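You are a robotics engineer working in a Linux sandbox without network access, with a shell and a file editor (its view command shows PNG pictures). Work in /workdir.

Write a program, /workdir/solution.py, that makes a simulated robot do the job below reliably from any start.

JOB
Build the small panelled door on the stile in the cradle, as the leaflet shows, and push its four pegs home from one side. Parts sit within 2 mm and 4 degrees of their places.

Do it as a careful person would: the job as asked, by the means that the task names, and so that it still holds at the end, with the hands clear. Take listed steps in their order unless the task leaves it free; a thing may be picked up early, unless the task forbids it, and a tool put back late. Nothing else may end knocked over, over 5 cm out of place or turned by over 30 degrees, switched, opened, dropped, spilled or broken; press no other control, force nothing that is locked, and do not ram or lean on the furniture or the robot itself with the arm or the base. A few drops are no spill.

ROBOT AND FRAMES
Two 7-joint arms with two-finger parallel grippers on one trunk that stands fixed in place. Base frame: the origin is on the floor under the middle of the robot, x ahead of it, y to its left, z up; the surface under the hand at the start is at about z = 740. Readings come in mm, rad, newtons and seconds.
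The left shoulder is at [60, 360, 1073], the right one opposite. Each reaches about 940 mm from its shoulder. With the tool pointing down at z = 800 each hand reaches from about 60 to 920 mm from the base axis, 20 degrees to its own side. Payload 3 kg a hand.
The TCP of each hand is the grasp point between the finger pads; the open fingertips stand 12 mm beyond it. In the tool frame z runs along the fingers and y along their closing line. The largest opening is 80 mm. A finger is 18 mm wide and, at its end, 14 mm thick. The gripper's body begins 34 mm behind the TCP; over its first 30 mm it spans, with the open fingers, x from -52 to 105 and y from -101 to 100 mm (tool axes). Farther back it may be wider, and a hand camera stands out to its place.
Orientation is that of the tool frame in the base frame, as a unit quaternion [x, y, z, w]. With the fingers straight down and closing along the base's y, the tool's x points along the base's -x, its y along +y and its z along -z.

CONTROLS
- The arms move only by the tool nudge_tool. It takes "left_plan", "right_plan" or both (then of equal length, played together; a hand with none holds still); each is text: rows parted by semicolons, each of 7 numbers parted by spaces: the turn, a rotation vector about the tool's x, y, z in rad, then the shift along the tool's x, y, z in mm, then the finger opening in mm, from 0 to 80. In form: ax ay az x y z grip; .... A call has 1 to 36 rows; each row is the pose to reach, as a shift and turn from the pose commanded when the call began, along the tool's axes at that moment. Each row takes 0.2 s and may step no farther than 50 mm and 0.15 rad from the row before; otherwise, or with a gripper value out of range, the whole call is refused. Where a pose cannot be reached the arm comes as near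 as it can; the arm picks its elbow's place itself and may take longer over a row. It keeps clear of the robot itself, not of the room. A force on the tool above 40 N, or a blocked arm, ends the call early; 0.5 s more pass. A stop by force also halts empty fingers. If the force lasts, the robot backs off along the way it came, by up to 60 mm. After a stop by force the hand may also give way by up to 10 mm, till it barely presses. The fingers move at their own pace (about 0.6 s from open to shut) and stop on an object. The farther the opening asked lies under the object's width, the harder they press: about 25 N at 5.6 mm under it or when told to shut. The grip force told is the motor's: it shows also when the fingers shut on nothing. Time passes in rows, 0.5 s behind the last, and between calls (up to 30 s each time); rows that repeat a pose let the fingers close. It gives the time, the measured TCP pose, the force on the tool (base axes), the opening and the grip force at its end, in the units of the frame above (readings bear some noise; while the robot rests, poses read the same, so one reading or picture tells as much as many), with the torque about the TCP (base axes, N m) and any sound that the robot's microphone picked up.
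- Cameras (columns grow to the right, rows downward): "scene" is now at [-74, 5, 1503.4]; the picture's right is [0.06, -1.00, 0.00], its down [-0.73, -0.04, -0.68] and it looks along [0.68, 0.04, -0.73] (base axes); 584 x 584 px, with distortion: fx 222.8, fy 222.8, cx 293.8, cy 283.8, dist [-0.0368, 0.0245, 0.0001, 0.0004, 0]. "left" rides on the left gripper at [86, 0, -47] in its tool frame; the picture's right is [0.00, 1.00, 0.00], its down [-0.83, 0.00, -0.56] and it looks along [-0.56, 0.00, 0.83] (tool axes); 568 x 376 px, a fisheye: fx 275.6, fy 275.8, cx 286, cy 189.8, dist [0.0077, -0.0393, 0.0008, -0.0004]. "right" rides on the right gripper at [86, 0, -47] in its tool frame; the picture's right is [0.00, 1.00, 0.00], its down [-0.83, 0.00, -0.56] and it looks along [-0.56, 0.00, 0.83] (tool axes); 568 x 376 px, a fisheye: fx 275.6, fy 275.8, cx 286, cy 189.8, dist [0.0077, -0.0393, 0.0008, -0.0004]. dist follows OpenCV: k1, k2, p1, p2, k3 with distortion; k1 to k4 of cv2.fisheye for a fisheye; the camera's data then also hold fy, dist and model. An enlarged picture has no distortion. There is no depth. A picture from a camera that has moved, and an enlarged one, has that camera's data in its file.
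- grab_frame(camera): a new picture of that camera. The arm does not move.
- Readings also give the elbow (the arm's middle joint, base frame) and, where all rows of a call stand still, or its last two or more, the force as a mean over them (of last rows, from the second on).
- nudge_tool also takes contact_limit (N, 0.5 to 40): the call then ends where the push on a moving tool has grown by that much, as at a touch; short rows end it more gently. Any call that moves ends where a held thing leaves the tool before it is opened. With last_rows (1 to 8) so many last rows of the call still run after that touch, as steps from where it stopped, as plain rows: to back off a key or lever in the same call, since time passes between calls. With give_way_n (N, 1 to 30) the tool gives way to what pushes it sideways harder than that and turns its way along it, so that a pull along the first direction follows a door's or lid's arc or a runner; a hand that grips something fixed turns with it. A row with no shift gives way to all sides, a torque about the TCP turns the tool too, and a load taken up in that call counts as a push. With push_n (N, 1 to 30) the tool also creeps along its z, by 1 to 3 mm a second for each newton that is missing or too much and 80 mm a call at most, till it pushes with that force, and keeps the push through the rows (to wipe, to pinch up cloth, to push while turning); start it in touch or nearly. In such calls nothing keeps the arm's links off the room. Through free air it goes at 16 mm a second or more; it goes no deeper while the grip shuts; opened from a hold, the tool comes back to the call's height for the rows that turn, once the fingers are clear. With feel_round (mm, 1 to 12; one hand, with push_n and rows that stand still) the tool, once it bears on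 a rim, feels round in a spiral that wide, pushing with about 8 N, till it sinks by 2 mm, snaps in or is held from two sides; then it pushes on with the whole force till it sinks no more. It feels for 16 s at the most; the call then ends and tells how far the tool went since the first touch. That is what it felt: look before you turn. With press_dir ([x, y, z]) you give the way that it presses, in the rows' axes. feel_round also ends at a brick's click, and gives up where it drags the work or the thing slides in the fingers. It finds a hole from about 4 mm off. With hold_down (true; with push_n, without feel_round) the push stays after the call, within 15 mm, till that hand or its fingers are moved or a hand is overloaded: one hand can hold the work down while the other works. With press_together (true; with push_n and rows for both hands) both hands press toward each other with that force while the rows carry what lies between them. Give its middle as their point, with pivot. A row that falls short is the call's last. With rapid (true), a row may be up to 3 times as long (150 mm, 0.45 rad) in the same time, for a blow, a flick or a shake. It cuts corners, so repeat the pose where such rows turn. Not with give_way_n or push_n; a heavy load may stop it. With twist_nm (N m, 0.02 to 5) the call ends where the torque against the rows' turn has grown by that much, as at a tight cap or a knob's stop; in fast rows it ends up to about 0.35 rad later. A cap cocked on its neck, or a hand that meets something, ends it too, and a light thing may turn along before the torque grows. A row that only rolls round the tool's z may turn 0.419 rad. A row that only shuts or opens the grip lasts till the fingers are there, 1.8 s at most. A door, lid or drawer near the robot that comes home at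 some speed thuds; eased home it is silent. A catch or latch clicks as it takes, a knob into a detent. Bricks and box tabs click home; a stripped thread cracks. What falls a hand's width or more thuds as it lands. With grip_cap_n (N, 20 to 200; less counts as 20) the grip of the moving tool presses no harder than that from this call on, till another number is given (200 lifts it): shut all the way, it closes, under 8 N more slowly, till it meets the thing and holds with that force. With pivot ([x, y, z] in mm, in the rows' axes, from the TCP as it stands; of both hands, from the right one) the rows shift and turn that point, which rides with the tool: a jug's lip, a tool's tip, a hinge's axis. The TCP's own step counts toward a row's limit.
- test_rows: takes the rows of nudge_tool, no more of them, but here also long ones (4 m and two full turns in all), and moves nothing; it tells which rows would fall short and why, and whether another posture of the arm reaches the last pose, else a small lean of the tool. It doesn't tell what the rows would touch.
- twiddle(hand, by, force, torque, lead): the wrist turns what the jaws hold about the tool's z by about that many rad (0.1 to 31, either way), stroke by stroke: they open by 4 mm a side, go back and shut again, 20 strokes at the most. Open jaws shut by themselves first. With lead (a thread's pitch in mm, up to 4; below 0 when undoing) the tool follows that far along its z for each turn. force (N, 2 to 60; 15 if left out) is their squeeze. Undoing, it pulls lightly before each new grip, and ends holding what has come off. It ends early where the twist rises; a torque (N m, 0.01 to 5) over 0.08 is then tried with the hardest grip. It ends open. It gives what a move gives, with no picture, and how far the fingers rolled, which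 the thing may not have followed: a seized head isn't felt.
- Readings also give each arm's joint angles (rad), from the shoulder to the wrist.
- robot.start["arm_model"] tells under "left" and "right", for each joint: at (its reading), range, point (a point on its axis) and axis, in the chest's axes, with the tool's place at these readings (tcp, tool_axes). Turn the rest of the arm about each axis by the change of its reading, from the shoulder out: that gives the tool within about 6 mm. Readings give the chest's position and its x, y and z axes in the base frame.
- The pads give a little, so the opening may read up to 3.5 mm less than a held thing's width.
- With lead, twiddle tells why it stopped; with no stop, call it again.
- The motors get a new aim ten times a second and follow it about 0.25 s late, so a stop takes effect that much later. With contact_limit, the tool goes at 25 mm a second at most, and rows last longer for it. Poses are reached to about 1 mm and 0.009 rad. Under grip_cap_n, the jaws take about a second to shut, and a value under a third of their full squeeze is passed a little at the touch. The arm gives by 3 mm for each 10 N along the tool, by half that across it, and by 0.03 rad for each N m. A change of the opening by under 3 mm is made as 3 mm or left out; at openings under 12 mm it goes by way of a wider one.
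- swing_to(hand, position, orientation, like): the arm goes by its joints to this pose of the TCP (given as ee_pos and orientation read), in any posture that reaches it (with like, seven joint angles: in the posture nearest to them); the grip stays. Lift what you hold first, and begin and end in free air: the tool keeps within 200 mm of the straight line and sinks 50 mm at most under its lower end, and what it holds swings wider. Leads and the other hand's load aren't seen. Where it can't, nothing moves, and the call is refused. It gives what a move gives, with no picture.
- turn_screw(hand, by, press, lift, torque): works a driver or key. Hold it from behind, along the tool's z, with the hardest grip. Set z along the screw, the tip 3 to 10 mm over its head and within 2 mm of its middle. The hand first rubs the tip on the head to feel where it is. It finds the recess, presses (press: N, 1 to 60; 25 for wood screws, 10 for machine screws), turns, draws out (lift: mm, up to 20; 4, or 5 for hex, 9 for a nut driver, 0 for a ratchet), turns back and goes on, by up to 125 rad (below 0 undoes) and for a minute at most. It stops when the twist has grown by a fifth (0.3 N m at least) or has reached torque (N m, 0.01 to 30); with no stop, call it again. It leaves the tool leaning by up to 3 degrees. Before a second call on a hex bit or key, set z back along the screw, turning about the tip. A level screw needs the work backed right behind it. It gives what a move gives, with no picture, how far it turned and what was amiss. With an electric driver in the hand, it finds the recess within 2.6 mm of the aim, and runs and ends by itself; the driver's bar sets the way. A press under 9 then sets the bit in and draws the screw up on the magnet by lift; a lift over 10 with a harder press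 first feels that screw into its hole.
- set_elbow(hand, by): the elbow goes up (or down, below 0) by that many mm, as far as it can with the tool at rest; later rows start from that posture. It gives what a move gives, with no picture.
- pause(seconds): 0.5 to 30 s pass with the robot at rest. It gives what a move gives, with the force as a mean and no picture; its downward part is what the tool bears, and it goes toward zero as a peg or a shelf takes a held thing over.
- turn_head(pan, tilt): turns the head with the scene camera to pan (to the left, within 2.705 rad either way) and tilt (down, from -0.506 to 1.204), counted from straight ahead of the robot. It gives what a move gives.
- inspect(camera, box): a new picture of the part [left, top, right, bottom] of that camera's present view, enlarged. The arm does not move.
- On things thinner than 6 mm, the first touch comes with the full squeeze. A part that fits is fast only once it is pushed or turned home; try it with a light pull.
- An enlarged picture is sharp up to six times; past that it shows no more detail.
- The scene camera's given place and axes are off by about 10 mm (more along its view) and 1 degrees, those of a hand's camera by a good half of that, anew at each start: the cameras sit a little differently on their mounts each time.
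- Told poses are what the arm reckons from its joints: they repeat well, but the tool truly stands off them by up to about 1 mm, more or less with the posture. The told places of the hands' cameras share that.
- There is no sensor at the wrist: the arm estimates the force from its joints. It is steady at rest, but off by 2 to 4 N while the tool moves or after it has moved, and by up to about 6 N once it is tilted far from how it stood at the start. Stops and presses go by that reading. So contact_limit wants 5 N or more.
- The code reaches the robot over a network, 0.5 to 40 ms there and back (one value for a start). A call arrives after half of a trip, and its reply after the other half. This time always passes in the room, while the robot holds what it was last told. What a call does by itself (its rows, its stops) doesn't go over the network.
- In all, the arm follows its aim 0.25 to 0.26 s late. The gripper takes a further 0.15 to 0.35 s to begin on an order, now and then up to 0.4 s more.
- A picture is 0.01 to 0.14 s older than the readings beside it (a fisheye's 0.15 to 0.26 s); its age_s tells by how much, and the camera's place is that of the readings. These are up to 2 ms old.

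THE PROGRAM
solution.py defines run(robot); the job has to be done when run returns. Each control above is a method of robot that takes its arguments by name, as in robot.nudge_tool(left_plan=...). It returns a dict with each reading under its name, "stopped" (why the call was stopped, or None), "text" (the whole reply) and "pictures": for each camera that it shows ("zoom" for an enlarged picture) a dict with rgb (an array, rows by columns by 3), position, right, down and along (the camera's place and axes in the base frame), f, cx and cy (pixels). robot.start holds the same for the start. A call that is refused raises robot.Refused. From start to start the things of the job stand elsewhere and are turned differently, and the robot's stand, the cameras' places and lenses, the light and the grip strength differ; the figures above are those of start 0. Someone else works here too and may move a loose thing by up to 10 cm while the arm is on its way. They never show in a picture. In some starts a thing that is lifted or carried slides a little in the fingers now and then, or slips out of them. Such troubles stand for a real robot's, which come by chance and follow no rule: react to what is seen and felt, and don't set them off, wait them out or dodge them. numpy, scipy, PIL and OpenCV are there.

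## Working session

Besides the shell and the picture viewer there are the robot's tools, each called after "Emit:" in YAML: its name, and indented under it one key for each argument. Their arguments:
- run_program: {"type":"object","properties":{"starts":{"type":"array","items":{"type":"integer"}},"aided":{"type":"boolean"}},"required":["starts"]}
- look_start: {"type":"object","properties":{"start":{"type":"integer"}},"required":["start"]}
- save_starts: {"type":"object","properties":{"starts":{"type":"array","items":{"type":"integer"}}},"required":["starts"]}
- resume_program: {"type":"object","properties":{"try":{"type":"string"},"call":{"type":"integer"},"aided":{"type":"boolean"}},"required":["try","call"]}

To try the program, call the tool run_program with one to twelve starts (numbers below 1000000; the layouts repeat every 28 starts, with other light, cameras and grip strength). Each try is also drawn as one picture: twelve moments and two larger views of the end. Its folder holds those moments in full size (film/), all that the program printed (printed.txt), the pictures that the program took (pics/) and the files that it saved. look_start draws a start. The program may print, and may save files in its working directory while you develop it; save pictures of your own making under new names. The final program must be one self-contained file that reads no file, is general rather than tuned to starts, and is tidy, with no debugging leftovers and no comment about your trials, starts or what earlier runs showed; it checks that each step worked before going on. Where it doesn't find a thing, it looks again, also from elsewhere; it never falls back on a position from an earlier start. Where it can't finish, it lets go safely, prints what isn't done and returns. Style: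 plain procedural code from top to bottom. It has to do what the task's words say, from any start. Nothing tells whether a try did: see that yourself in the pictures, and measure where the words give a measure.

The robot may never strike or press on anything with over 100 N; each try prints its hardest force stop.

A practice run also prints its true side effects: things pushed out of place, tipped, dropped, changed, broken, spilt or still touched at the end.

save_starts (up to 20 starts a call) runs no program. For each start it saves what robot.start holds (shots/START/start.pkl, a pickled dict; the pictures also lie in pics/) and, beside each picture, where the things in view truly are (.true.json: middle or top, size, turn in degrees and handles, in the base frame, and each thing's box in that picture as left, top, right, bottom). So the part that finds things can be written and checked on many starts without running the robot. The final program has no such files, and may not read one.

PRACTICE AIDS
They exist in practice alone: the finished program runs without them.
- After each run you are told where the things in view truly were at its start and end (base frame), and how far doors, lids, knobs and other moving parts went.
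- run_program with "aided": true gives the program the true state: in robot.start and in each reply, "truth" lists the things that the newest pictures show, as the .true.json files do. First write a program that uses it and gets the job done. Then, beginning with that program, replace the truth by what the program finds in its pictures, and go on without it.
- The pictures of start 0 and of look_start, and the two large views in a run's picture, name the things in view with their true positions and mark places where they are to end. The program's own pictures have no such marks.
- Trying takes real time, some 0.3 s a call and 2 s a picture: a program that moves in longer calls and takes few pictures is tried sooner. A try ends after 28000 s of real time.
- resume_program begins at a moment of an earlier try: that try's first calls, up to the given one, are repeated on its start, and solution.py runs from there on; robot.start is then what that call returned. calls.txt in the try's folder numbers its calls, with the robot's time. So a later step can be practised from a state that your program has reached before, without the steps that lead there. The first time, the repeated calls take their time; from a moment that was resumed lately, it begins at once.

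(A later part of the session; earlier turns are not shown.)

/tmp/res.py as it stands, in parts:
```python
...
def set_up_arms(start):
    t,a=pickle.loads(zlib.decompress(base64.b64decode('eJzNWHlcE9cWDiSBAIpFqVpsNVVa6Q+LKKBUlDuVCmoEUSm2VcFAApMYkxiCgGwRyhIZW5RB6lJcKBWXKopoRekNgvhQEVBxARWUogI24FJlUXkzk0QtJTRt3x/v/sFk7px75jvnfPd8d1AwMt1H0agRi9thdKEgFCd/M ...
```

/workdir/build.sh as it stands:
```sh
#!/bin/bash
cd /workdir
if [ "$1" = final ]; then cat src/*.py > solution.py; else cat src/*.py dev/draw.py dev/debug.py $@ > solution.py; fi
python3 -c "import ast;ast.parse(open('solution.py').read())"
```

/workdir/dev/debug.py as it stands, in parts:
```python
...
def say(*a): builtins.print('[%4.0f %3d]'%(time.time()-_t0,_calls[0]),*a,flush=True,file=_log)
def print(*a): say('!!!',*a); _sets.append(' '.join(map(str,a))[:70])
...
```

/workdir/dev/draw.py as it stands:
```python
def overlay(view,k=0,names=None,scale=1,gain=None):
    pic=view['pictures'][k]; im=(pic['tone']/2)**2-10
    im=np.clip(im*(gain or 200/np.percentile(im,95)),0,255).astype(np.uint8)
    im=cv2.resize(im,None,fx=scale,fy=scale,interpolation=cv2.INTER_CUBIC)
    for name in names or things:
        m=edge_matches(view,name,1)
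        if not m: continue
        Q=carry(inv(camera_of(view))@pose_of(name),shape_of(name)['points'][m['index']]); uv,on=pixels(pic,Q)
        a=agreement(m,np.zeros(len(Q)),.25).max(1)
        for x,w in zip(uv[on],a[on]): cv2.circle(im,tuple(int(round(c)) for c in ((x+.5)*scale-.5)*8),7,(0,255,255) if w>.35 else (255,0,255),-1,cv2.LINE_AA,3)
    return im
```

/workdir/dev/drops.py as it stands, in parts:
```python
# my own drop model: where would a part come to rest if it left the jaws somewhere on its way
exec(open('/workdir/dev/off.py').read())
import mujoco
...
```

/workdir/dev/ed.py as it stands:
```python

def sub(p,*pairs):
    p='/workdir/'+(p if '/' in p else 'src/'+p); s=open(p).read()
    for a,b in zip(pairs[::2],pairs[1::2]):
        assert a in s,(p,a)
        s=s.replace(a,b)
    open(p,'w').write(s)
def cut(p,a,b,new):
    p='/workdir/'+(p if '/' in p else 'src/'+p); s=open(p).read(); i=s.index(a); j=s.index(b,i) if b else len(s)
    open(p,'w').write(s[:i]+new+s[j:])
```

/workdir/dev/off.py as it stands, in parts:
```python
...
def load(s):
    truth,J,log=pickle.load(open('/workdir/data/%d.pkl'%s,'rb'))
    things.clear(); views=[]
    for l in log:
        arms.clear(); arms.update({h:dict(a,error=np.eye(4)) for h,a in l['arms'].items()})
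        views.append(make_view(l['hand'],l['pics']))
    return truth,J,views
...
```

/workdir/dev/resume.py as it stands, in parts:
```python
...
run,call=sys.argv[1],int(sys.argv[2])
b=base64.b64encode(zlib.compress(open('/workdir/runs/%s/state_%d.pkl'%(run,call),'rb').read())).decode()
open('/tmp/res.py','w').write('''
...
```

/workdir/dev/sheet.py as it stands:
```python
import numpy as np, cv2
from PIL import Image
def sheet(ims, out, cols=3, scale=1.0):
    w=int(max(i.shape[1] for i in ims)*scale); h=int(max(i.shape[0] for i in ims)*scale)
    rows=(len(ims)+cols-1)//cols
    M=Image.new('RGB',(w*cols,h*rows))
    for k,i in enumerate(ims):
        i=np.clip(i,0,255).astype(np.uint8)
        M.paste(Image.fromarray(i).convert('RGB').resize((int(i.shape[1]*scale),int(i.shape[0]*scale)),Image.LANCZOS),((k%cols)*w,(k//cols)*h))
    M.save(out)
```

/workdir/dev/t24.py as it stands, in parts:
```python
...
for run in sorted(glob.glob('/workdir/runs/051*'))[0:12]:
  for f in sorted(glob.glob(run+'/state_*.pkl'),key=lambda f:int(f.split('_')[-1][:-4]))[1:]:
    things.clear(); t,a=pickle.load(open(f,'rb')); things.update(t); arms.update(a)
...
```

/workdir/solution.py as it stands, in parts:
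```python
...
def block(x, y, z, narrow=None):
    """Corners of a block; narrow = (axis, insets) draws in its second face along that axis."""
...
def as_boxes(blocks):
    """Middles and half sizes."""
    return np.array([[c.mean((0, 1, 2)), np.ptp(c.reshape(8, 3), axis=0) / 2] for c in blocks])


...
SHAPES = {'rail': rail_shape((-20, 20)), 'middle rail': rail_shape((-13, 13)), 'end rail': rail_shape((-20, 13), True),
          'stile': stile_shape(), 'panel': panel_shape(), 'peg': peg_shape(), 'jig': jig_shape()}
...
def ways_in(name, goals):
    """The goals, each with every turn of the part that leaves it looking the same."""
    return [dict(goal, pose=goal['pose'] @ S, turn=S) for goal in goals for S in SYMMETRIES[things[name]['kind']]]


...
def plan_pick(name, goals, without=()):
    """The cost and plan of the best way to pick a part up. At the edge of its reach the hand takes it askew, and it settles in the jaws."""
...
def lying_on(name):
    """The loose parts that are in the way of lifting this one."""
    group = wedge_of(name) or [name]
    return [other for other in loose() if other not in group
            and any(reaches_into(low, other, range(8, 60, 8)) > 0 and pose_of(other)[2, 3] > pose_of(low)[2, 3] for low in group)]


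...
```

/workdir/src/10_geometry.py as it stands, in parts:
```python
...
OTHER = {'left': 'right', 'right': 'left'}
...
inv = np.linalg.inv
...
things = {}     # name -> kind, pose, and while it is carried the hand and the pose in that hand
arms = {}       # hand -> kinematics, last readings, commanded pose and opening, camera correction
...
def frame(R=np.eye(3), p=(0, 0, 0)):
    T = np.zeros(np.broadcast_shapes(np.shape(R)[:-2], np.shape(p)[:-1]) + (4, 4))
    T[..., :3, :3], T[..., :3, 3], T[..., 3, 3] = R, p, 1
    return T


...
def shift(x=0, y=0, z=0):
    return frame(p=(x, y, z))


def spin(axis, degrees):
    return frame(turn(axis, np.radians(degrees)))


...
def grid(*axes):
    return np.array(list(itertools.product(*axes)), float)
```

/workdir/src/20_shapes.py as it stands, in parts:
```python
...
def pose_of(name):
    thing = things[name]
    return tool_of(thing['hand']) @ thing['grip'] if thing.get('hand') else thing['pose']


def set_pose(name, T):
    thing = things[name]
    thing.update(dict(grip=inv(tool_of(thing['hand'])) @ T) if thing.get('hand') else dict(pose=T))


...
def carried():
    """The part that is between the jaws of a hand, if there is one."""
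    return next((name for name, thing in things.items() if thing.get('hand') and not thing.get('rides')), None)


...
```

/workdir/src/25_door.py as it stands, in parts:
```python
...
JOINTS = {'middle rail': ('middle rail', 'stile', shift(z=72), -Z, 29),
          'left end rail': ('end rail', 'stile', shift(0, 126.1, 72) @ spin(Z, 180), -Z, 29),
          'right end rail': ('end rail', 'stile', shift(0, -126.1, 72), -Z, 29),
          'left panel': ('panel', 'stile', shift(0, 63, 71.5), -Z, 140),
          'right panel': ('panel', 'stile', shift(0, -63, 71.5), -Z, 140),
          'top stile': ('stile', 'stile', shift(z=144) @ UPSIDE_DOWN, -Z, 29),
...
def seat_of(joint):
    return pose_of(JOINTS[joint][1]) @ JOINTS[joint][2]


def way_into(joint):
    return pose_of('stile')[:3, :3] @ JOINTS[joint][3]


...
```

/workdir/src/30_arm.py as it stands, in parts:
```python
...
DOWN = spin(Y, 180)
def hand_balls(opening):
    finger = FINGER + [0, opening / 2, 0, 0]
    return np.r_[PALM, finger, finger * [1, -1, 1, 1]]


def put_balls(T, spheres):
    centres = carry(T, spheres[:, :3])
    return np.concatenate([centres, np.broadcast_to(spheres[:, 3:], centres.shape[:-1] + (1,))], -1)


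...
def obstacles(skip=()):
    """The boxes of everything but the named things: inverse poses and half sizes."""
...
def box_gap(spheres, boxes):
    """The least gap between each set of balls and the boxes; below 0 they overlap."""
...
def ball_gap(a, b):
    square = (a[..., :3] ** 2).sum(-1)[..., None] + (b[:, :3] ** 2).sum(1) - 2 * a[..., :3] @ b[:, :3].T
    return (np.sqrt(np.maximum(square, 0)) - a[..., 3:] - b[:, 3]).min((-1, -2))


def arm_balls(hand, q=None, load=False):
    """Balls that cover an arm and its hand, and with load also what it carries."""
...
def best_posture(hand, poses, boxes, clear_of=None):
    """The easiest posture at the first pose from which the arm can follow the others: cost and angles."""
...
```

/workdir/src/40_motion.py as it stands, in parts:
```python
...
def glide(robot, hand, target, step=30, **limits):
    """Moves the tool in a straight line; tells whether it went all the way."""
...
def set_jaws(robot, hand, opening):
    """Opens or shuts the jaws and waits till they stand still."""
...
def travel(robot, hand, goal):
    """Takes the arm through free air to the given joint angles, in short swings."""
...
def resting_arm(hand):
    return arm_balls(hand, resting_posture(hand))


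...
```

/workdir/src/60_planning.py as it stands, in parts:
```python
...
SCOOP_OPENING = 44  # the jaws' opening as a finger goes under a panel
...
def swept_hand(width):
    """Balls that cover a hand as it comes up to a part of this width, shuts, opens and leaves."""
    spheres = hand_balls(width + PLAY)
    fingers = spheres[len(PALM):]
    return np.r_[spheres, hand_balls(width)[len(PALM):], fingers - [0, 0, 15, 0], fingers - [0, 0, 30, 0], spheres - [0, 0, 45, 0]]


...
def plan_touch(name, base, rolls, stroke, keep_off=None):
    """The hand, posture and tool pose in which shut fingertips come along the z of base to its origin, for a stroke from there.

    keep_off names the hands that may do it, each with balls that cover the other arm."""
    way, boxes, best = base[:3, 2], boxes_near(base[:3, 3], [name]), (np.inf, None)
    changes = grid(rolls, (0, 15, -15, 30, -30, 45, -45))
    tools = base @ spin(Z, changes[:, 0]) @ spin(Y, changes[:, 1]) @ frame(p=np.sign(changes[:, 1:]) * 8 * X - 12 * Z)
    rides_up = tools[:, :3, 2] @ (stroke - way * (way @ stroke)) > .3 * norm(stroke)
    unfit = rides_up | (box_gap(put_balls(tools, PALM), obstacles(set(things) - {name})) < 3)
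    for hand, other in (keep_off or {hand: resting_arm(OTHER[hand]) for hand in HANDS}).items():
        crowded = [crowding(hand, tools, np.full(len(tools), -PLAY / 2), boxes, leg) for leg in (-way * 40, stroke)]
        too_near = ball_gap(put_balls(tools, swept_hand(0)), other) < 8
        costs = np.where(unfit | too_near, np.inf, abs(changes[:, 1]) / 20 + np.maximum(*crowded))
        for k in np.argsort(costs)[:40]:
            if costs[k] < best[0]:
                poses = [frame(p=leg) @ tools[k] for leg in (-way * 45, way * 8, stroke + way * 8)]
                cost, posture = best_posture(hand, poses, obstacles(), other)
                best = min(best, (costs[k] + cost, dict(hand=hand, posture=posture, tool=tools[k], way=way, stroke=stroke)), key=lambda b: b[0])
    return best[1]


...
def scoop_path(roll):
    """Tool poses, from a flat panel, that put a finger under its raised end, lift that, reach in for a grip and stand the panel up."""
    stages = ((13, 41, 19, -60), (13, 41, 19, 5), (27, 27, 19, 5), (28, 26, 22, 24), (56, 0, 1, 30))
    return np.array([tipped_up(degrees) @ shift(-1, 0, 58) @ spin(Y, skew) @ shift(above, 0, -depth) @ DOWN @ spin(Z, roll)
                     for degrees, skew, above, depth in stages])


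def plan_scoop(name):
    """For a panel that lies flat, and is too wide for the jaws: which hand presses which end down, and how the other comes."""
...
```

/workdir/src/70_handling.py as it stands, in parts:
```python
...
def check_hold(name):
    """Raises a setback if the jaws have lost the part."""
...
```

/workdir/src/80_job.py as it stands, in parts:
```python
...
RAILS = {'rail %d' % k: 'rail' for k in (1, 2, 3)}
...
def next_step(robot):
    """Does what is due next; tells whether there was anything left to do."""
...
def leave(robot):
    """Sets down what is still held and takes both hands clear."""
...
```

```bash
cd /workdir; cat > /tmp/t.py <<'EOF'
exec(open('/workdir/dev/off.py').read())
t,a=pickle.load(open('/workdir/runs/069_start120/state_404.pkl','rb')); things.update(t); arms.update(a)
for roll in (90,-90):
  tools=scoop_path(roll); other=np.concatenate(put_balls(tools[:-1], hand_balls(SCOOP_OPENING)))
  if roll==90: print(tools[:,:3,3],tools[:,:3,2])
  for z in (-66,-63):
    base=shift(3,35,z)@spin(Y,-90)
    changes = grid((90,-90), (0, 15, -15, 30, -30, 45, -45))
    P = base @ spin(Z, changes[:, 0]) @ spin(Y, changes[:, 1]) @ frame(p=np.sign(changes[:, 1:]) * 8 * X - 12 * Z)
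    print(roll,z,ball_gap(put_balls(P, swept_hand(0)), other))
print(P[[5,6],:3])
EOF
python3 /tmp/t.py; grep -A6 "\] scoop" runs/067_start89/log.txt runs/064*/log.txt runs/067_start100/log.txt runs/067_start94/log.txt -h | grep -v "TEXT\|--- step" | sed 's/  */ /g' | cut -c1-150 | head -40
```

```text
[[ 80.15   0.    74.09]
 [ 27.56   0.    35.88]
 [ 53.51   0.    25.92]
 [ 41.65   0.    11.37]
 [ 64.17   0.   -11.95]] [[-0.81  0.   -0.59]
 [-0.81  0.   -0.59]
 [-0.81  0.   -0.59]
 [-0.81  0.   -0.59]
 [-0.83  0.   -0.56]]
90 -66 [-11.23 -38.74   5.86 -23.59  -7.42 -19.49  -3.83 -11.23   8.5  -38.74  -7.42 -23.59  -3.83 -19.49]
90 -63 [-11.28 -38.61   3.07 -24.58 -10.28 -21.06  -6.39 -11.28   6.6  -38.61 -10.28 -24.58  -6.39 -21.06]
-90 -66 [-11.23 -38.74  -9.7  -23.59   4.95 -19.49  21.75 -11.23  -9.7  -38.74   1.05 -23.59   2.84 -19.49]
-90 -63 [-13.11 -38.61 -12.6  -24.58   3.52 -21.06  20.32 -13.11 -12.6  -38.61  -1.79 -24.58   0.17 -21.06]
[[[  0.71  -0.    -0.71  17.14]
  [  0.71   0.     0.71  32.17]
  [  0.    -1.     0.   -63.  ]]

 [[ -0.71  -0.    -0.71  17.14]
  [  0.71   0.    -0.71  37.83]
  [  0.    -1.     0.   -63.  ]]]
[1450 481] scoop far panel right 90 [ 395.26 -100.07 747.35] [ 0.91 -0.42] [ 0.12 0.24 -0.96]
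[1469 484] gap left 0.0
[1475 489] refit v26 far panel score 0.64 n [523] moved [ 0.1 0.1 0.1 0.1 0.3 -0.7] at [ 395.4 -100. 747.2] views [0.51] [1.8]
[1479 491] push left asked 16.0 went 15.0 limit 11 True F [-1.4 -0.7 2.3]
[1489 497] refit v27 far panel score 0.20 n [386] moved [ 0. -0. 0. 0. -0. 0.] at [393. -98.9 755.4] views [0.41] [0.8]
[1491 498] gap right 0.0
[1493 500] !!! the far panel did not tip up into the jaws
--
[1623 533] scoop far panel right 90 [ 394.3 -101.12 747.93] [ 0.92 -0.4 ] [ 0.1 0.25 -0.96]
[1643 536] gap left 0.0
[1649 541] refit v28 far panel score 0.63 n [522] moved [-0.4 0. -0.1 -0. -0.2 0.8] at [ 394.4 -101.1 747.5] views [0.5] [0.8]
[1653 543] push left asked 16.0 went 16.1 limit 11 True F [-1.3 1.4 2.1]
[1663 549] refit v29 far panel score 0.21 n [389] moved [ 0. -0. 0. -0. -0. -0.] at [ 392.1 -100.1 755.4] views [0.38] [0.9]
[1666 550] gap right 0.0
[1668 552] !!! the far panel did not tip up into the jaws
--
[1790 584] scoop far panel right 90 [393.62 -99.36 747.86] [ 0.94 -0.35] [ 0.08 0.25 -0.96]
[1810 587] gap left 0.0
[1816 592] refit v30 far panel score 0.62 n [523] moved [-0.3 0. -0.1 -0.1 -0.1 0.7] at [393.7 -99.3 747.5] views [0.49] [1.]
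[1820 594] push left asked 16.0 went 15.5 limit 11 True F [-3.9 -0.3 0.4]
[1828 600] refit v31 far panel score 0.21 n [386] moved [ 0. 0. -0. -0. 0. -0.] at [391.3 -98.5 755.4] views [0.34] [0.1]
[1830 601] gap right 0.0
[1833 603] !!! the far panel did not tip up into the jaws
--
[1939 637] scoop far panel right 90 [392.99 -98.05 747.76] [ 0.95 -0.3 ] [ 0.07 0.25 -0.96]
[1958 640] gap left 0.0
[1964 645] refit v32 far panel score 0.64 n [522] moved [-0.2 0.1 -0.1 -0.1 -0.1 0.6] at [393.1 -98. 747.5] views [0.51] [0.8]
[1968 647] push left asked 16.0 went 15.3 limit 11 True F [-0.5 0.3 2. ]
[1977 653] refit v33 far panel score 0.19 n [387] moved [0. 0. 0. 0. 0. 0.] at [390.6 -97.3 755.4] views [0.33] [0.6]
[1980 654] gap right 0.0
[1982 656] !!! the far panel did not tip up into the jaws
--
[ 1 537] scoop near panel right 90 [ 496.69 -227.11 746.84] [-1. -0.] [ 0.01 -0.25 -0.97]
[ 4 540] gap left 0.0
[ 10 546] refit v1 near panel score 0.62 n [527] moved [-0.2 -0.1 -0.1 0.1 -0. -0.1] at [ 496.6 -227. 746.7] views [0.53] [2.4]
[ 13 548] push left asked 16.0 went 9.9 limit 11 False F [0.5 0.5 1.9]
[ 22 556] refit v2 near panel score 0.59 n [395] moved [-0.1 -0.1 -0.7 0.4 -1.1 0. ] at [ 499.8 -227.1 755.1] views [0.47] [3.8]
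[ 26 558] glide right True [ 458.3 -226. 774.1] [-2.6 -1.8 2. ]
[ 29 561] glide right True [ 468.1 -225.6 800.1] [-2.8 -2.1 1.4]
--
```

```bash
cd /workdir; python3 - <<'EOF'
exec(open('/workdir/dev/ed.py').read())
sub('60_planning.py',"swept_hand(0)), other) < 8","swept_hand(0)), other) < 5")
EOF
cat > /tmp/t.py <<'EOF'
exec(open('/workdir/dev/off.py').read())
from multiprocessing import Pool
t,a=pickle.load(open('/workdir/runs/069_start120/state_404.pkl','rb')); things.update(t); arms.update(a)
name='far panel'
def f(yaw):
    s='yaw %3d'%yaw
    for x in (550,500,450,400):
        row=''
        for y in range(-400,401,100):
            set_pose(name,shift(x,y,747)@spin(Z,yaw)@spin(Y,-90)); p=plan_scoop(name); row+=(p['hand'][0] if p['roll']>0 else p['hand'][0].upper()) if p else '.'
        s+='  %d %s'%(x,row)
    return s
with Pool(2) as P: print('\n'.join(P.map(f,(0,30,60,90,120,150))))
EOF
time OMP_NUM_THREADS=1 python3 /tmp/t.py
```

```text
yaw   0  550 .........  500 R.rrrLL..  450 RRrrLLLll  400 RrrrrLLLl
yaw  30  550 .........  500 .rrrrrrr.  450 RRRrLLLLl  400 RRRrLLLLl
yaw  60  550 .........  500 rRRRLLLLr  450 rRRRLLLLr  400 LLRRLLLLL
yaw  90  550 .rrrrLLL.  500 rrrrrLLLL  450 rLRRRllrL  400 LLRRLllrr
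yaw 120  550 .........  500 LrrrrlllL  450 LrrrrlllL  400 rrrrrllrr
yaw 150  550 .........  500 RrLLLLLL.  450 RrrrrLlll  400 RrrrrLlll
real	0m47.536s
user	1m15.737s
sys	0m14.946s
```

```bash
cd /workdir; cat > dev/x_stress.py <<'EOF'
_dd=np.random.default_rng(int(time.time()*1000)%100000)
QUEUE=['near panel','far panel','top stile']; CAP=2100
_gf=goal_for
def goal_for(joint,short=0):
    kind, depth, way, T = JOINTS[joint][0], JOINTS[joint][4], way_into(joint), seat_of(joint)
    return dict(joint=joint, pose=frame(p=-way * short) @ T, way=way, depth=depth - short, short=short, cost=short / 12 + .5 * (short > 0))
_oj=open_joints
def open_joints(kind): return [j for j in _oj(kind) if 'upper' not in j]
_loose=loose
def loose(kind=None): return [n for n in _loose(kind) if kind is None or n==QUEUE[0]]
_res=[]
def insert(robot,name,goal):
    hand=things[name]['hand']; _res.append('ok'); say('RECOVERED')
    for _ in range(50):
        p=np.array([_dd.uniform(500,700),pose_of('jig')[1,3]+_dd.uniform(-330,150),_dd.uniform(860,960)-60*(things[name]['kind']=='peg')])
        R=(spin(Z,_dd.uniform(-180,180))@spin(Y,_dd.uniform(0,35))@spin(Z,_dd.uniform(-180,180))@DOWN@things[name]['grip'])[:3,:3]
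        T=frame(R,p)@inv(things[name]['grip'])
        c,q=best_posture(hand,[T],obstacles([name]),resting_arm(OTHER[hand]))
        if c<1 and box_gap(arm_balls(hand,q,True),obstacles([name]))>15: break
    travel(robot,hand,q); say('DROP',name,pose_of(name)[:3,3].round())
    set_jaws(robot,hand,70); robot.pause(seconds=1); glide(robot,hand,shift(z=50)@arms[hand]['aim']); set_jaws(robot,hand,0); check_hold(name)
def _run(robot):
    set_up_arms(robot.start); setbacks=[]
    while QUEUE and time.time()-_t0<CAP:
        try:
            if 'jig' in things and set(RAILS)<=set(things):
                globals()['JOINTS_']=None
            next_step(robot)
        except Setback as setback:
            print(setback)
            setbacks = ([] if isinstance(setback, Slip) else setbacks) + [str(setback)]
            if setbacks.count(setbacks[-1]) > (1 if 'no grip' in str(setback) else 3) or 'not found' in str(setback):
                n=QUEUE.pop(0); say('GAVE UP',n,pose_of(n)[:3,3],pose_of(n)[2,:3]); _res.append('FAIL'); things[n]['lost']=False; setbacks=[]; leave(robot); things[n]['lost']=False
            if carried() and setbacks[-2:] == [str(setback)] * 2:
                things[carried()]['awkward'] = True
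    _sets[:]=[' '.join(_res)]
EOF
./build.sh dev/x_stress.py
```

```text
(no output)
```

Emit:
run_program:
  starts: [1,2,3,4,5,6,7,8,10,11]

```text
start 1: the program ran to its end; ended at 792 s after 452 calls; force stops 16, the hardest at 65 N; side effects: panel door panel0 on the floor; panel door panel0 was dropped, not set down; panel door panel1 was dropped, not set down; picture: runs/070_start1/film.png
truly, at the start (base frame, mm): end rail middle [801.0, 447.0, 763.0], turned 62.0 degrees; end rail middle [806.0, 330.0, 763.0], turned -33.0 degrees; middle rail middle [714.0, 361.0, 795.0], turned -66.0 degrees; raised panel middle [820.0, -260.0, 812.0], turned -90.0 degrees; raised panel middle [895.0, -260.0, 812.0], turned -90.0 degrees; grooved stile middle [672.0, 40.0, 772.0], turned -90.0 degrees; door peg middle [723.0, -205.0, 792.0], turned -90.0 degrees; door peg middle [723.0, -245.0, 792.0], turned -90.0 degrees; door peg middle [723.0, -285.0, 792.0], turned -90.0 degrees; door peg middle [723.0, -325.0, 792.0], turned -90.0 degrees; grooved stile middle [790.0, 30.0, 796.0], turned -90.0 degrees
truly, at the end (base frame, mm): end rail middle [801.0, 447.0, 763.0], turned 62.0 degrees; end rail middle [806.0, 330.0, 763.0], turned -33.0 degrees; middle rail middle [714.0, 361.0, 795.0], turned -66.0 degrees; raised panel middle [-320.0, -282.0, 7.0], turned 1.0 degrees; raised panel middle [477.0, 308.0, 747.0], turned -180.0 degrees; grooved stile middle [672.0, 40.0, 772.0], turned -90.0 degrees; door peg middle [723.0, -205.0, 792.0], turned -90.0 degrees; door peg middle [723.0, -245.0, 792.0], turned -90.0 degrees; door peg middle [723.0, -285.0, 792.0], turned -90.0 degrees; door peg middle [723.0, -325.0, 792.0],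 turned -90.0 degrees; grooved stile middle [790.0, 30.0, 796.0], turned -90.0 degrees
fitted 0 proud [] ['ok FAIL ok ok FAIL'] 1

start 2: the program ran to its end; ended at 839 s after 565 calls; force stops 0; side effects: none; picture: runs/070_start2/film.png
truly, at the start (base frame, mm): end rail middle [740.0, 420.0, 760.0], turned 97.0 degrees; end rail middle [823.0, 357.0, 763.0], turned 122.0 degrees; middle rail middle [799.0, 216.0, 763.0], turned -40.0 degrees; raised panel middle [820.0, -310.0, 812.0], turned -90.0 degrees; raised panel middle [895.0, -310.0, 812.0], turned -90.0 degrees; grooved stile middle [672.0, -10.0, 772.0], turned -90.0 degrees; door peg middle [723.0, -255.0, 792.0], turned -90.0 degrees; door peg middle [723.0, -295.0, 792.0], turned -90.0 degrees; door peg middle [723.0, -335.0, 792.0], turned -90.0 degrees; door peg middle [723.0, -375.0, 792.0], turned -90.0 degrees; grooved stile middle [790.0, -20.0, 796.0], turned -90.0 degrees; door jig board middle [790.0, -20.0, 772.0], turned -90.0 degrees
truly, at the end (base frame, mm): end rail middle [740.0, 420.0, 760.0], turned 97.0 degrees; end rail middle [823.0, 357.0, 763.0], turned 122.0 degrees; middle rail middle [799.0, 216.0, 763.0], turned -40.0 degrees; raised panel middle [511.0, -136.0, 747.0], turned 93.0 degrees; raised panel middle [895.0, -310.0, 812.0], turned -90.0 degrees; grooved stile middle [672.0, -10.0, 772.0], turned -90.0 degrees; door peg middle [723.0, -255.0, 792.0], turned -90.0 degrees; door peg middle [723.0, -295.0, 792.0], turned -90.0 degrees; door peg middle [723.0, -335.0, 792.0], turned -90.0 degrees; door peg middle [723.0, -375.0, 792.0], turned -90.0 degrees; grooved stile middle [790.0, -20.0, 796.0], turned -90.0 degrees
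fitted 0 proud [] ['ok ok ok'] 1

start 3: the program ran to its end; ended at 922 s after 616 calls; force stops 0; side effects: panel door panel0 was dropped, not set down; picture: runs/070_start3/film.png
truly, at the start (base frame, mm): end rail middle [832.0, 176.0, 763.0], turned -62.0 degrees; end rail middle [648.0, 413.0, 760.0], turned -121.0 degrees; middle rail middle [846.0, 282.0, 763.0], turned 87.0 degrees; raised panel middle [820.0, -360.0, 812.0], turned -90.0 degrees; raised panel middle [895.0, -360.0, 812.0], turned -90.0 degrees; grooved stile middle [672.0, -60.0, 772.0], turned -90.0 degrees; door peg middle [723.0, -305.0, 792.0], turned -90.0 degrees; door peg middle [723.0, -345.0, 792.0], turned -90.0 degrees; door peg middle [723.0, -385.0, 792.0], turned -90.0 degrees; door peg middle [723.0, -425.0, 792.0], turned -90.0 degrees; grooved stile middle [790.0, -70.0, 796.0], turned -90.0 degrees; door jig board middle [790.0, -70.0, 772.0], turned -90.0 degrees
truly, at the end (base frame, mm): end rail middle [832.0, 176.0, 763.0], turned -62.0 degrees; end rail middle [648.0, 413.0, 760.0], turned -121.0 degrees; middle rail middle [846.0, 282.0, 763.0], turned 87.0 degrees; raised panel middle [549.0, 49.0, 747.0], turned -78.0 degrees; raised panel middle [895.0, -360.0, 812.0], turned -90.0 degrees; grooved stile middle [672.0, -60.0, 772.0], turned -90.0 degrees; door peg middle [723.0, -305.0, 792.0], turned -91.0 degrees; door peg middle [723.0, -345.0, 792.0], turned -90.0 degrees; door peg middle [723.0, -385.0, 792.0], turned -90.0 degrees; door peg middle [723.0, -425.0, 792.0], turned -90.0 degrees; grooved stile middle [790.0, -70.0, 796.0], turned -90.0 degrees
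fitted 0 proud [] ['ok ok ok ok'] 1

start 4: the program ran to its end; ended at 897 s after 592 calls; force stops 0; side effects: none; picture: runs/070_start4/film.png
truly, at the start (base frame, mm): end rail middle [829.0, 360.0, 763.0], turned 43.0 degrees; end rail middle [763.0, 166.0, 775.0], turned 151.0 degrees; middle rail middle [804.0, 303.0, 763.0], turned 27.0 degrees; raised panel middle [820.0, -310.0, 812.0], turned -90.0 degrees; raised panel middle [895.0, -310.0, 812.0], turned -90.0 degrees; grooved stile middle [672.0, -10.0, 772.0], turned -90.0 degrees; door peg middle [723.0, -255.0, 792.0], turned -90.0 degrees; door peg middle [723.0, -295.0, 792.0], turned -90.0 degrees; door peg middle [723.0, -335.0, 792.0], turned -90.0 degrees; door peg middle [723.0, -375.0, 792.0], turned -90.0 degrees; grooved stile middle [790.0, -21.0, 796.0], turned -90.0 degrees
truly, at the end (base frame, mm): end rail middle [829.0, 360.0, 763.0], turned 43.0 degrees; end rail middle [763.0, 166.0, 775.0], turned 151.0 degrees; middle rail middle [804.0, 303.0, 763.0], turned 27.0 degrees; raised panel middle [514.0, 178.0, 747.0], turned -155.0 degrees; raised panel middle [895.0, -310.0, 812.0], turned -90.0 degrees; grooved stile middle [672.0, -10.0, 772.0], turned -90.0 degrees; door peg middle [723.0, -255.0, 792.0], turned -90.0 degrees; door peg middle [723.0, -295.0, 792.0], turned -90.0 degrees; door peg middle [723.0, -335.0, 792.0], turned -90.0 degrees; door peg middle [723.0, -375.0, 792.0], turned -90.0 degrees; grooved stile middle [790.0, -21.0, 796.0], turned -90.0 degrees; door jig board middle [790.0, -20.0, 772.0], turned -90.0 degrees
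fitted 0 proud [] ['ok FAIL'] 1

start 5: the program ran to its end; ended at 881 s after 579 calls; force stops 0; side effects: panel door stile1 was dropped, not set down; panel door panel0 was dropped, not set down; picture: runs/070_start5/film.png
truly, at the start (base frame, mm): end rail middle [716.0, 333.0, 795.0], turned 89.0 degrees; end rail middle [790.0, 516.0, 762.0], turned -122.0 degrees; middle rail middle [704.0, 406.0, 792.0], turned -90.0 degrees; raised panel middle [820.0, -210.0, 812.0], turned -90.0 degrees; raised panel middle [895.0, -210.0, 812.0], turned -90.0 degrees; grooved stile middle [672.0, 90.0, 772.0], turned -90.0 degrees; door peg middle [723.0, -155.0, 792.0], turned -90.0 degrees; door peg middle [723.0, -195.0, 792.0], turned -90.0 degrees; door peg middle [723.0, -235.0, 792.0], turned -90.0 degrees; door peg middle [723.0, -275.0, 792.0], turned -90.0 degrees; grooved stile middle [790.0, 80.0, 796.0], turned -90.0 degrees
truly, at the end (base frame, mm): end rail middle [716.0, 333.0, 795.0], turned 89.0 degrees; end rail middle [790.0, 516.0, 762.0], turned -122.0 degrees; middle rail middle [704.0, 406.0, 792.0], turned -90.0 degrees; raised panel middle [521.0, -21.0, 747.0], turned -119.0 degrees; raised panel middle [550.0, -160.0, 750.0], turned 115.0 degrees; grooved stile middle [620.0, -70.0, 766.0], turned -130.0 degrees; door peg middle [723.0, -155.0, 792.0], turned -90.0 degrees; door peg middle [723.0, -195.0, 792.0], turned -90.0 degrees; door peg middle [723.0, -235.0, 792.0], turned -90.0 degrees; door peg middle [723.0, -275.0, 792.0], turned -90.0 degrees; grooved stile middle [790.0, 80.0, 796.0], turned -90.0 degrees; door jig board middle [790.0, 80.0, 772.0], turned -90.0 degrees
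fitted 0 proud [] ['ok FAIL ok ok FAIL ok ok ok'] 1

start 6: the program ran to its end; ended at 747 s after 518 calls; force stops 0; side effects: none; picture: runs/070_start6/film.png
truly, at the start (base frame, mm): end rail middle [805.0, 291.0, 763.0], turned -180.0 degrees; end rail middle [873.0, 110.0, 763.0], turned 92.0 degrees; middle rail middle [717.0, 155.0, 795.0], turned 96.0 degrees; raised panel middle [820.0, -410.0, 812.0], turned -90.0 degrees; raised panel middle [895.0, -410.0, 812.0], turned -90.0 degrees; grooved stile middle [672.0, -110.0, 772.0], turned -90.0 degrees; door peg middle [723.0, -355.0, 792.0], turned -90.0 degrees; door peg middle [723.0, -395.0, 792.0], turned -90.0 degrees; door peg middle [723.0, -435.0, 792.0], turned -90.0 degrees; door peg middle [723.0, -475.0, 792.0], turned -90.0 degrees; grooved stile middle [790.0, -120.0, 796.0], turned -90.0 degrees
truly, at the end (base frame, mm): end rail middle [805.0, 291.0, 763.0], turned -180.0 degrees; end rail middle [873.0, 110.0, 763.0], turned 92.0 degrees; middle rail middle [717.0, 155.0, 795.0], turned 96.0 degrees; raised panel middle [428.0, -364.0, 789.0], turned 48.0 degrees; raised panel middle [717.0, -123.0, 777.0], turned 179.0 degrees; grooved stile middle [670.0, -105.0, 772.0], turned -92.0 degrees; door peg middle [723.0, -355.0, 792.0], turned -90.0 degrees; door peg middle [723.0, -395.0, 792.0], turned -90.0 degrees; door peg middle [723.0, -435.0, 792.0], turned -90.0 degrees; door peg middle [723.0, -475.0, 792.0], turned -90.0 degrees; grooved stile middle [790.0, -120.0, 796.0], turned -90.0 degrees; door jig board middle [790.0, -120.0, 772.0], turned -90.0 degrees
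fitted 0 proud [] ['ok FAIL ok'] 1

start 7: the program ran to its end; ended at 1450 s after 919 calls; force stops 0; side effects: panel door panel0 is still touched; picture: runs/070_start7/film.png
truly, at the start (base frame, mm): end rail middle [760.0, 440.0, 793.0], turned 124.0 degrees; end rail middle [852.0, 361.0, 763.0], turned 6.0 degrees; middle rail middle [794.0, 429.0, 763.0], turned 13.0 degrees; raised panel middle [820.0, -210.0, 812.0], turned -90.0 degrees; raised panel middle [895.0, -210.0, 812.0], turned -90.0 degrees; grooved stile middle [672.0, 90.0, 772.0], turned -90.0 degrees; door peg middle [723.0, -155.0, 792.0], turned -90.0 degrees; door peg middle [723.0, -195.0, 792.0], turned -90.0 degrees; door peg middle [723.0, -235.0, 792.0], turned -90.0 degrees; door peg middle [723.0, -275.0, 792.0], turned -90.0 degrees; grooved stile middle [790.0, 80.0, 796.0], turned -90.0 degrees
truly, at the end (base frame, mm): end rail middle [760.0, 440.0, 793.0], turned 124.0 degrees; end rail middle [852.0, 361.0, 763.0], turned 6.0 degrees; middle rail middle [794.0, 429.0, 763.0], turned 13.0 degrees; raised panel middle [467.0, -380.0, 1052.0], turned 0.0 degrees; raised panel middle [895.0, -210.0, 812.0], turned -90.0 degrees; grooved stile middle [672.0, 90.0, 772.0], turned -90.0 degrees; door peg middle [723.0, -155.0, 792.0], turned -90.0 degrees; door peg middle [723.0, -195.0, 792.0], turned -90.0 degrees; door peg middle [723.0, -235.0, 792.0], turned -90.0 degrees; door peg middle [723.0, -275.0, 792.0], turned -90.0 degrees; grooved stile middle [790.0, 80.0, 796.0], turned -90.0 degrees
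fitted 0 proud [] ['ok ok ok FAIL'] 1

start 8: the program ran to its end; ended at 1091 s after 720 calls; force stops 0; side effects: none; picture: runs/070_start8/film.png
truly, at the start (base frame, mm): end rail middle [837.0, 444.0, 763.0], turned -112.0 degrees; end rail middle [776.0, 320.0, 783.0], turned -10.0 degrees; middle rail middle [828.0, 316.0, 763.0], turned -65.0 degrees; raised panel middle [820.0, -210.0, 812.0], turned -90.0 degrees; raised panel middle [895.0, -210.0, 812.0], turned -90.0 degrees; grooved stile middle [672.0, 90.0, 772.0], turned -90.0 degrees; door peg middle [723.0, -155.0, 792.0], turned -90.0 degrees; door peg middle [723.0, -195.0, 792.0], turned -90.0 degrees; door peg middle [723.0, -235.0, 792.0], turned -90.0 degrees; door peg middle [723.0, -275.0, 792.0], turned -90.0 degrees; grooved stile middle [790.0, 80.0, 796.0], turned -90.0 degrees
truly, at the end (base frame, mm): end rail middle [837.0, 444.0, 763.0], turned -112.0 degrees; end rail middle [776.0, 321.0, 783.0], turned -10.0 degrees; middle rail middle [828.0, 316.0, 763.0], turned -65.0 degrees; raised panel middle [503.0, 11.0, 747.0], turned 21.0 degrees; raised panel middle [895.0, -210.0, 812.0], turned -90.0 degrees; grooved stile middle [672.0, 90.0, 772.0], turned -89.0 degrees; door peg middle [723.0, -155.0, 792.0], turned -90.0 degrees; door peg middle [723.0, -195.0, 792.0], turned -90.0 degrees; door peg middle [723.0, -235.0, 792.0], turned -90.0 degrees; door peg middle [723.0, -275.0, 792.0], turned -90.0 degrees; grooved stile middle [790.0, 80.0, 796.0], turned -90.0 degrees
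fitted 0 proud [] ['ok ok FAIL'] 1

start 10: the program ran to its end; ended at 840 s after 564 calls; force stops 0; side effects: panel door panel0 was dropped, not set down; panel door panel1 was dropped, not set down; panel door stile1 was dropped, not set down; picture: runs/070_start10/film.png
truly, at the start (base frame, mm): end rail middle [856.0, 325.0, 781.0], turned 94.0 degrees; end rail middle [702.0, 361.0, 791.0], turned 96.0 degrees; middle rail middle [820.0, 302.0, 763.0], turned -7.0 degrees; raised panel middle [820.0, -310.0, 812.0], turned -90.0 degrees; raised panel middle [895.0, -310.0, 812.0], turned -90.0 degrees; grooved stile middle [672.0, -10.0, 772.0], turned -90.0 degrees; door peg middle [723.0, -255.0, 792.0], turned -90.0 degrees; door peg middle [723.0, -295.0, 792.0], turned -90.0 degrees; door peg middle [723.0, -335.0, 792.0], turned -90.0 degrees; door peg middle [723.0, -375.0, 792.0], turned -90.0 degrees; grooved stile middle [790.0, -20.0, 796.0], turned -90.0 degrees
truly, at the end (base frame, mm): end rail middle [857.0, 325.0, 781.0], turned 94.0 degrees; end rail middle [702.0, 361.0, 791.0], turned 96.0 degrees; middle rail middle [820.0, 302.0, 763.0], turned -7.0 degrees; raised panel middle [474.0, -12.0, 747.0], turned 44.0 degrees; raised panel middle [667.0, -416.0, 759.0], turned 22.0 degrees; grooved stile middle [515.0, -208.0, 758.0], turned -41.0 degrees; door peg middle [723.0, -255.0, 792.0], turned -90.0 degrees; door peg middle [723.0, -295.0, 792.0], turned -90.0 degrees; door peg middle [723.0, -335.0, 792.0], turned -90.0 degrees; door peg middle [723.0, -375.0, 792.0], turned -89.0 degrees; grooved stile middle [790.0, -20.0, 796.0], turned -90.0 degrees; door jig board middle [790.0, -20.0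, 772.0], turned -90.0 degrees
fitted 0 proud [] ['ok FAIL ok FAIL ok ok ok'] 1

start 11: the program ran to its end; ended at 862 s after 581 calls; force stops 0; side effects: panel door stile1 was dropped, not set down; picture: runs/070_start11/film.png
truly, at the start (base frame, mm): end rail middle [858.0, 248.0, 763.0], turned 25.0 degrees; end rail middle [729.0, 219.0, 795.0], turned -58.0 degrees; middle rail middle [769.0, 393.0, 763.0], turned 1.0 degrees; raised panel middle [820.0, -310.0, 812.0], turned -90.0 degrees; raised panel middle [895.0, -310.0, 812.0], turned -90.0 degrees; grooved stile middle [672.0, -10.0, 772.0], turned -90.0 degrees; door peg middle [723.0, -255.0, 792.0], turned -90.0 degrees; door peg middle [723.0, -295.0, 792.0], turned -90.0 degrees; door peg middle [723.0, -335.0, 792.0], turned -90.0 degrees; door peg middle [723.0, -375.0, 792.0], turned -90.0 degrees; grooved stile middle [790.0, -20.0, 796.0], turned -90.0 degrees
truly, at the end (base frame, mm): end rail middle [858.0, 248.0, 763.0], turned 25.0 degrees; end rail middle [729.0, 219.0, 795.0], turned -58.0 degrees; middle rail middle [769.0, 393.0, 763.0], turned 1.0 degrees; raised panel middle [468.0, 7.0, 747.0], turned 6.0 degrees; raised panel middle [504.0, -92.0, 750.0], turned -94.0 degrees; grooved stile middle [479.0, -224.0, 755.0], turned -56.0 degrees; door peg middle [723.0, -255.0, 792.0], turned -90.0 degrees; door peg middle [723.0, -295.0, 792.0], turned -90.0 degrees; door peg middle [723.0, -335.0, 792.0], turned -90.0 degrees; door peg middle [723.0, -375.0, 792.0], turned -90.0 degrees; grooved stile middle [790.0, -20.0, 796.0], turned -90.0 degrees
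fitted 0 proud [] ['ok FAIL ok FAIL ok ok ok ok ok'] 1
```

```bash
cd /workdir; ./build.sh final; diff keep/solution_068.py solution.py; for r in 068 069 070; do echo $r; stat -c '%y' runs/${r}_*/solution.py | sort | sed -n '1p' | cut -c12-19; stat -c '%y' runs/${r}_*/film.png 2>/dev/null | sort | cut -c12-19 | tr '\n' ' '; echo; done; for d in runs/069_*; do tail -1 $d/log.txt | cut -c1-11; done | tr '\n' ' '
```

```text
28a29,32
> class Slip(Setback):
>     """A part has left the jaws."""
> 
> 
205c209
<             block((-150, 400), (620, 1000), (0, 130))]
---
>             block((-140, 400), (612, 1200), (0, 280))]
1358c1362
<         too_near = ball_gap(put_balls(tools, swept_hand(0)), other) < 8
---
>         too_near = ball_gap(put_balls(tools, swept_hand(0)), other) < 5
1650c1654
<         raise Setback('the %s slipped out of the jaws' % name)
---
>         raise Slip('the %s slipped out of the jaws' % name)
2207c2211
<             setbacks.append(str(setback))
---
>             setbacks = ([] if isinstance(setback, Slip) else setbacks) + [str(setback)]
068
15:09:34
00:00:00 00:00:00 00:00:00 00:00:00 00:00:00 00:00:00 00:00:00 00:00:00 00:00:00 00:00:00 00:00:00 00:00:00 
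069
15:45:03
00:00:00 00:00:00 00:00:00 00:00:00 00:00:00 00:00:00 00:00:00 00:00:00 00:00:00 00:00:00 00:00:00 
070
23:47:34
00:00:00 00:00:00 00:00:00 00:00:00 00:00:00 00:00:00 00:00:00 00:00:00 00:00:00 00:00:00 
[1743 759]  [1617 717]  [1689 759]  [1765 790]  [1678 739]  [1696 748]  [1797 808]  [1645 751]  [1727 656]  [ 850 322]  [1600 552]  [1953 865]  
```

```bash
cd /workdir; cp solution.py keep/solution_071.py; cat > /tmp/room.py <<'EOF'
exec(open('/workdir/dev/off.py').read())
import re,copy
seen=set(); B=SHAPES['jig']['boxes']; k=int(np.argmax(B[:,0,1])); new=B[k].copy(); old=as_boxes([block((-150,400),(620,1000),(0,130))])[0]
for d in sorted(glob.glob('/workdir/runs/0[5-7]*'),reverse=True):
    L=int(d.split('start')[1])%28
    S=sorted(int(re.findall(r'state_(\d+)',f)[0]) for f in glob.glob(d+'/state_*.pkl'))
    S=[s for s in S if 60<s<80]
    if L in seen or not S: continue
    try:
        t,a=pickle.load(open(d+'/state_%d.pkl'%S[0],'rb')); things.clear(); things.update(t); arms.update(a); out=[]
        for n in RAILS:
            goals=ways_in(n,[goal_for(j) for j in open_joints(things[n]['kind'])][-1:])
            B[k]=new; c=plan_pick(n,goals,lying_on(n))[0]; s='%.1f'%c
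            if c>11: B[k]=old; s+='(old %.1f)'%plan_pick(n,goals,lying_on(n))[0]
            out.append(s)
        seen.add(L); print(L,*out,flush=True)
    except Exception as e: print(d,repr(e),flush=True)
print('done',len(seen))
EOF
OMP_NUM_THREADS=1 OPENBLAS_NUM_THREADS=1 nohup nice -n 19 timeout 800 python3 /tmp/room.py > /tmp/room.txt 2>&1 &
```

```text
(no output)
```

Emit:
run_program:
  starts: [106]

```text
start 106: the program ran to its end; ended at 869 s after 797 calls; force stops 0; side effects: none; picture: runs/071_start106/film.png
truly, at the start (base frame, mm): end rail middle [850.0, 261.0, 763.0], turned 63.0 degrees; end rail middle [785.0, 390.0, 763.0], turned 175.0 degrees; middle rail middle [753.0, 299.0, 833.0], turned 90.0 degrees; raised panel middle [820.0, -310.0, 812.0], turned -90.0 degrees; raised panel middle [895.0, -310.0, 812.0], turned -90.0 degrees; grooved stile middle [672.0, -10.0, 772.0], turned -90.0 degrees; door peg middle [723.0, -255.0, 792.0], turned -90.0 degrees; door peg middle [723.0, -295.0, 792.0], turned -90.0 degrees; door peg middle [723.0, -335.0, 792.0], turned -90.0 degrees; door peg middle [723.0, -375.0, 792.0], turned -90.0 degrees; grooved stile middle [790.0, -20.0, 796.0], turned -90.0 degrees; door jig board middle [790.0, -20.0, 772.0], turned -90.0 degrees
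truly, at the end (base frame, mm): end rail middle [791.0, 105.0, 868.0], turned -90.0 degrees; end rail middle [790.0, -146.0, 868.0], turned 90.0 degrees; middle rail middle [790.0, -21.0, 868.0], turned -90.0 degrees; raised panel middle [790.0, -84.0, 868.0], turned -90.0 degrees; raised panel middle [791.0, 42.0, 868.0], turned 90.0 degrees; grooved stile middle [791.0, -21.0, 940.0], turned 90.0 degrees; door peg middle [783.0, 105.0, 801.0], turned -85.0 degrees; door peg middle [782.0, -146.0, 801.0], turned -90.0 degrees; door peg middle [782.0, -146.0, 935.0], turned -88.0 degrees; door peg middle [783.0, 105.0, 935.0], turned -88.0 degrees; grooved stile middle [790.0, -21.0, 796.0], turned -90.0 degrees
the rail 1 would not go in
the door is built and pegged
```

```bash
cat /tmp/room.txt
```

```text
8 6.5 0.5 0.6
7 0.5 1.0 inf(old inf)
6 5.3 0.6 4.5
5 0.4 0.5 0.3
4 1.3 5.6 4.6
3 1.8 0.8 4.3
2 0.5 1.2 0.5
11 2.1 0.5 0.5
10 4.6 0.3 0.5
1 0.5 2.3 2.1
9 0.6 8.0 13.9(old 13.9)
26 0.6 0.4 0.5
22 0.2 inf(old inf) 0.5
17 4.5 4.7 0.9
14 0.6 4.4 inf(old inf)
12 8.1 1.5 0.8
16 5.7 0.6 0.3
15 0.9 3.6 4.9
13 0.5 0.7 0.6
0 4.7 1.5 0.4
27 7.7 6.2 16.3(old 16.3)
25 0.5 6.8 inf(old inf)
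23 4.6 1.9 0.6
21 4.4 0.7 0.6
20 0.3 1.0 0.6
19 0.5 inf(old inf) 0.7
18 0.4 1.8 0.9
done 27
```

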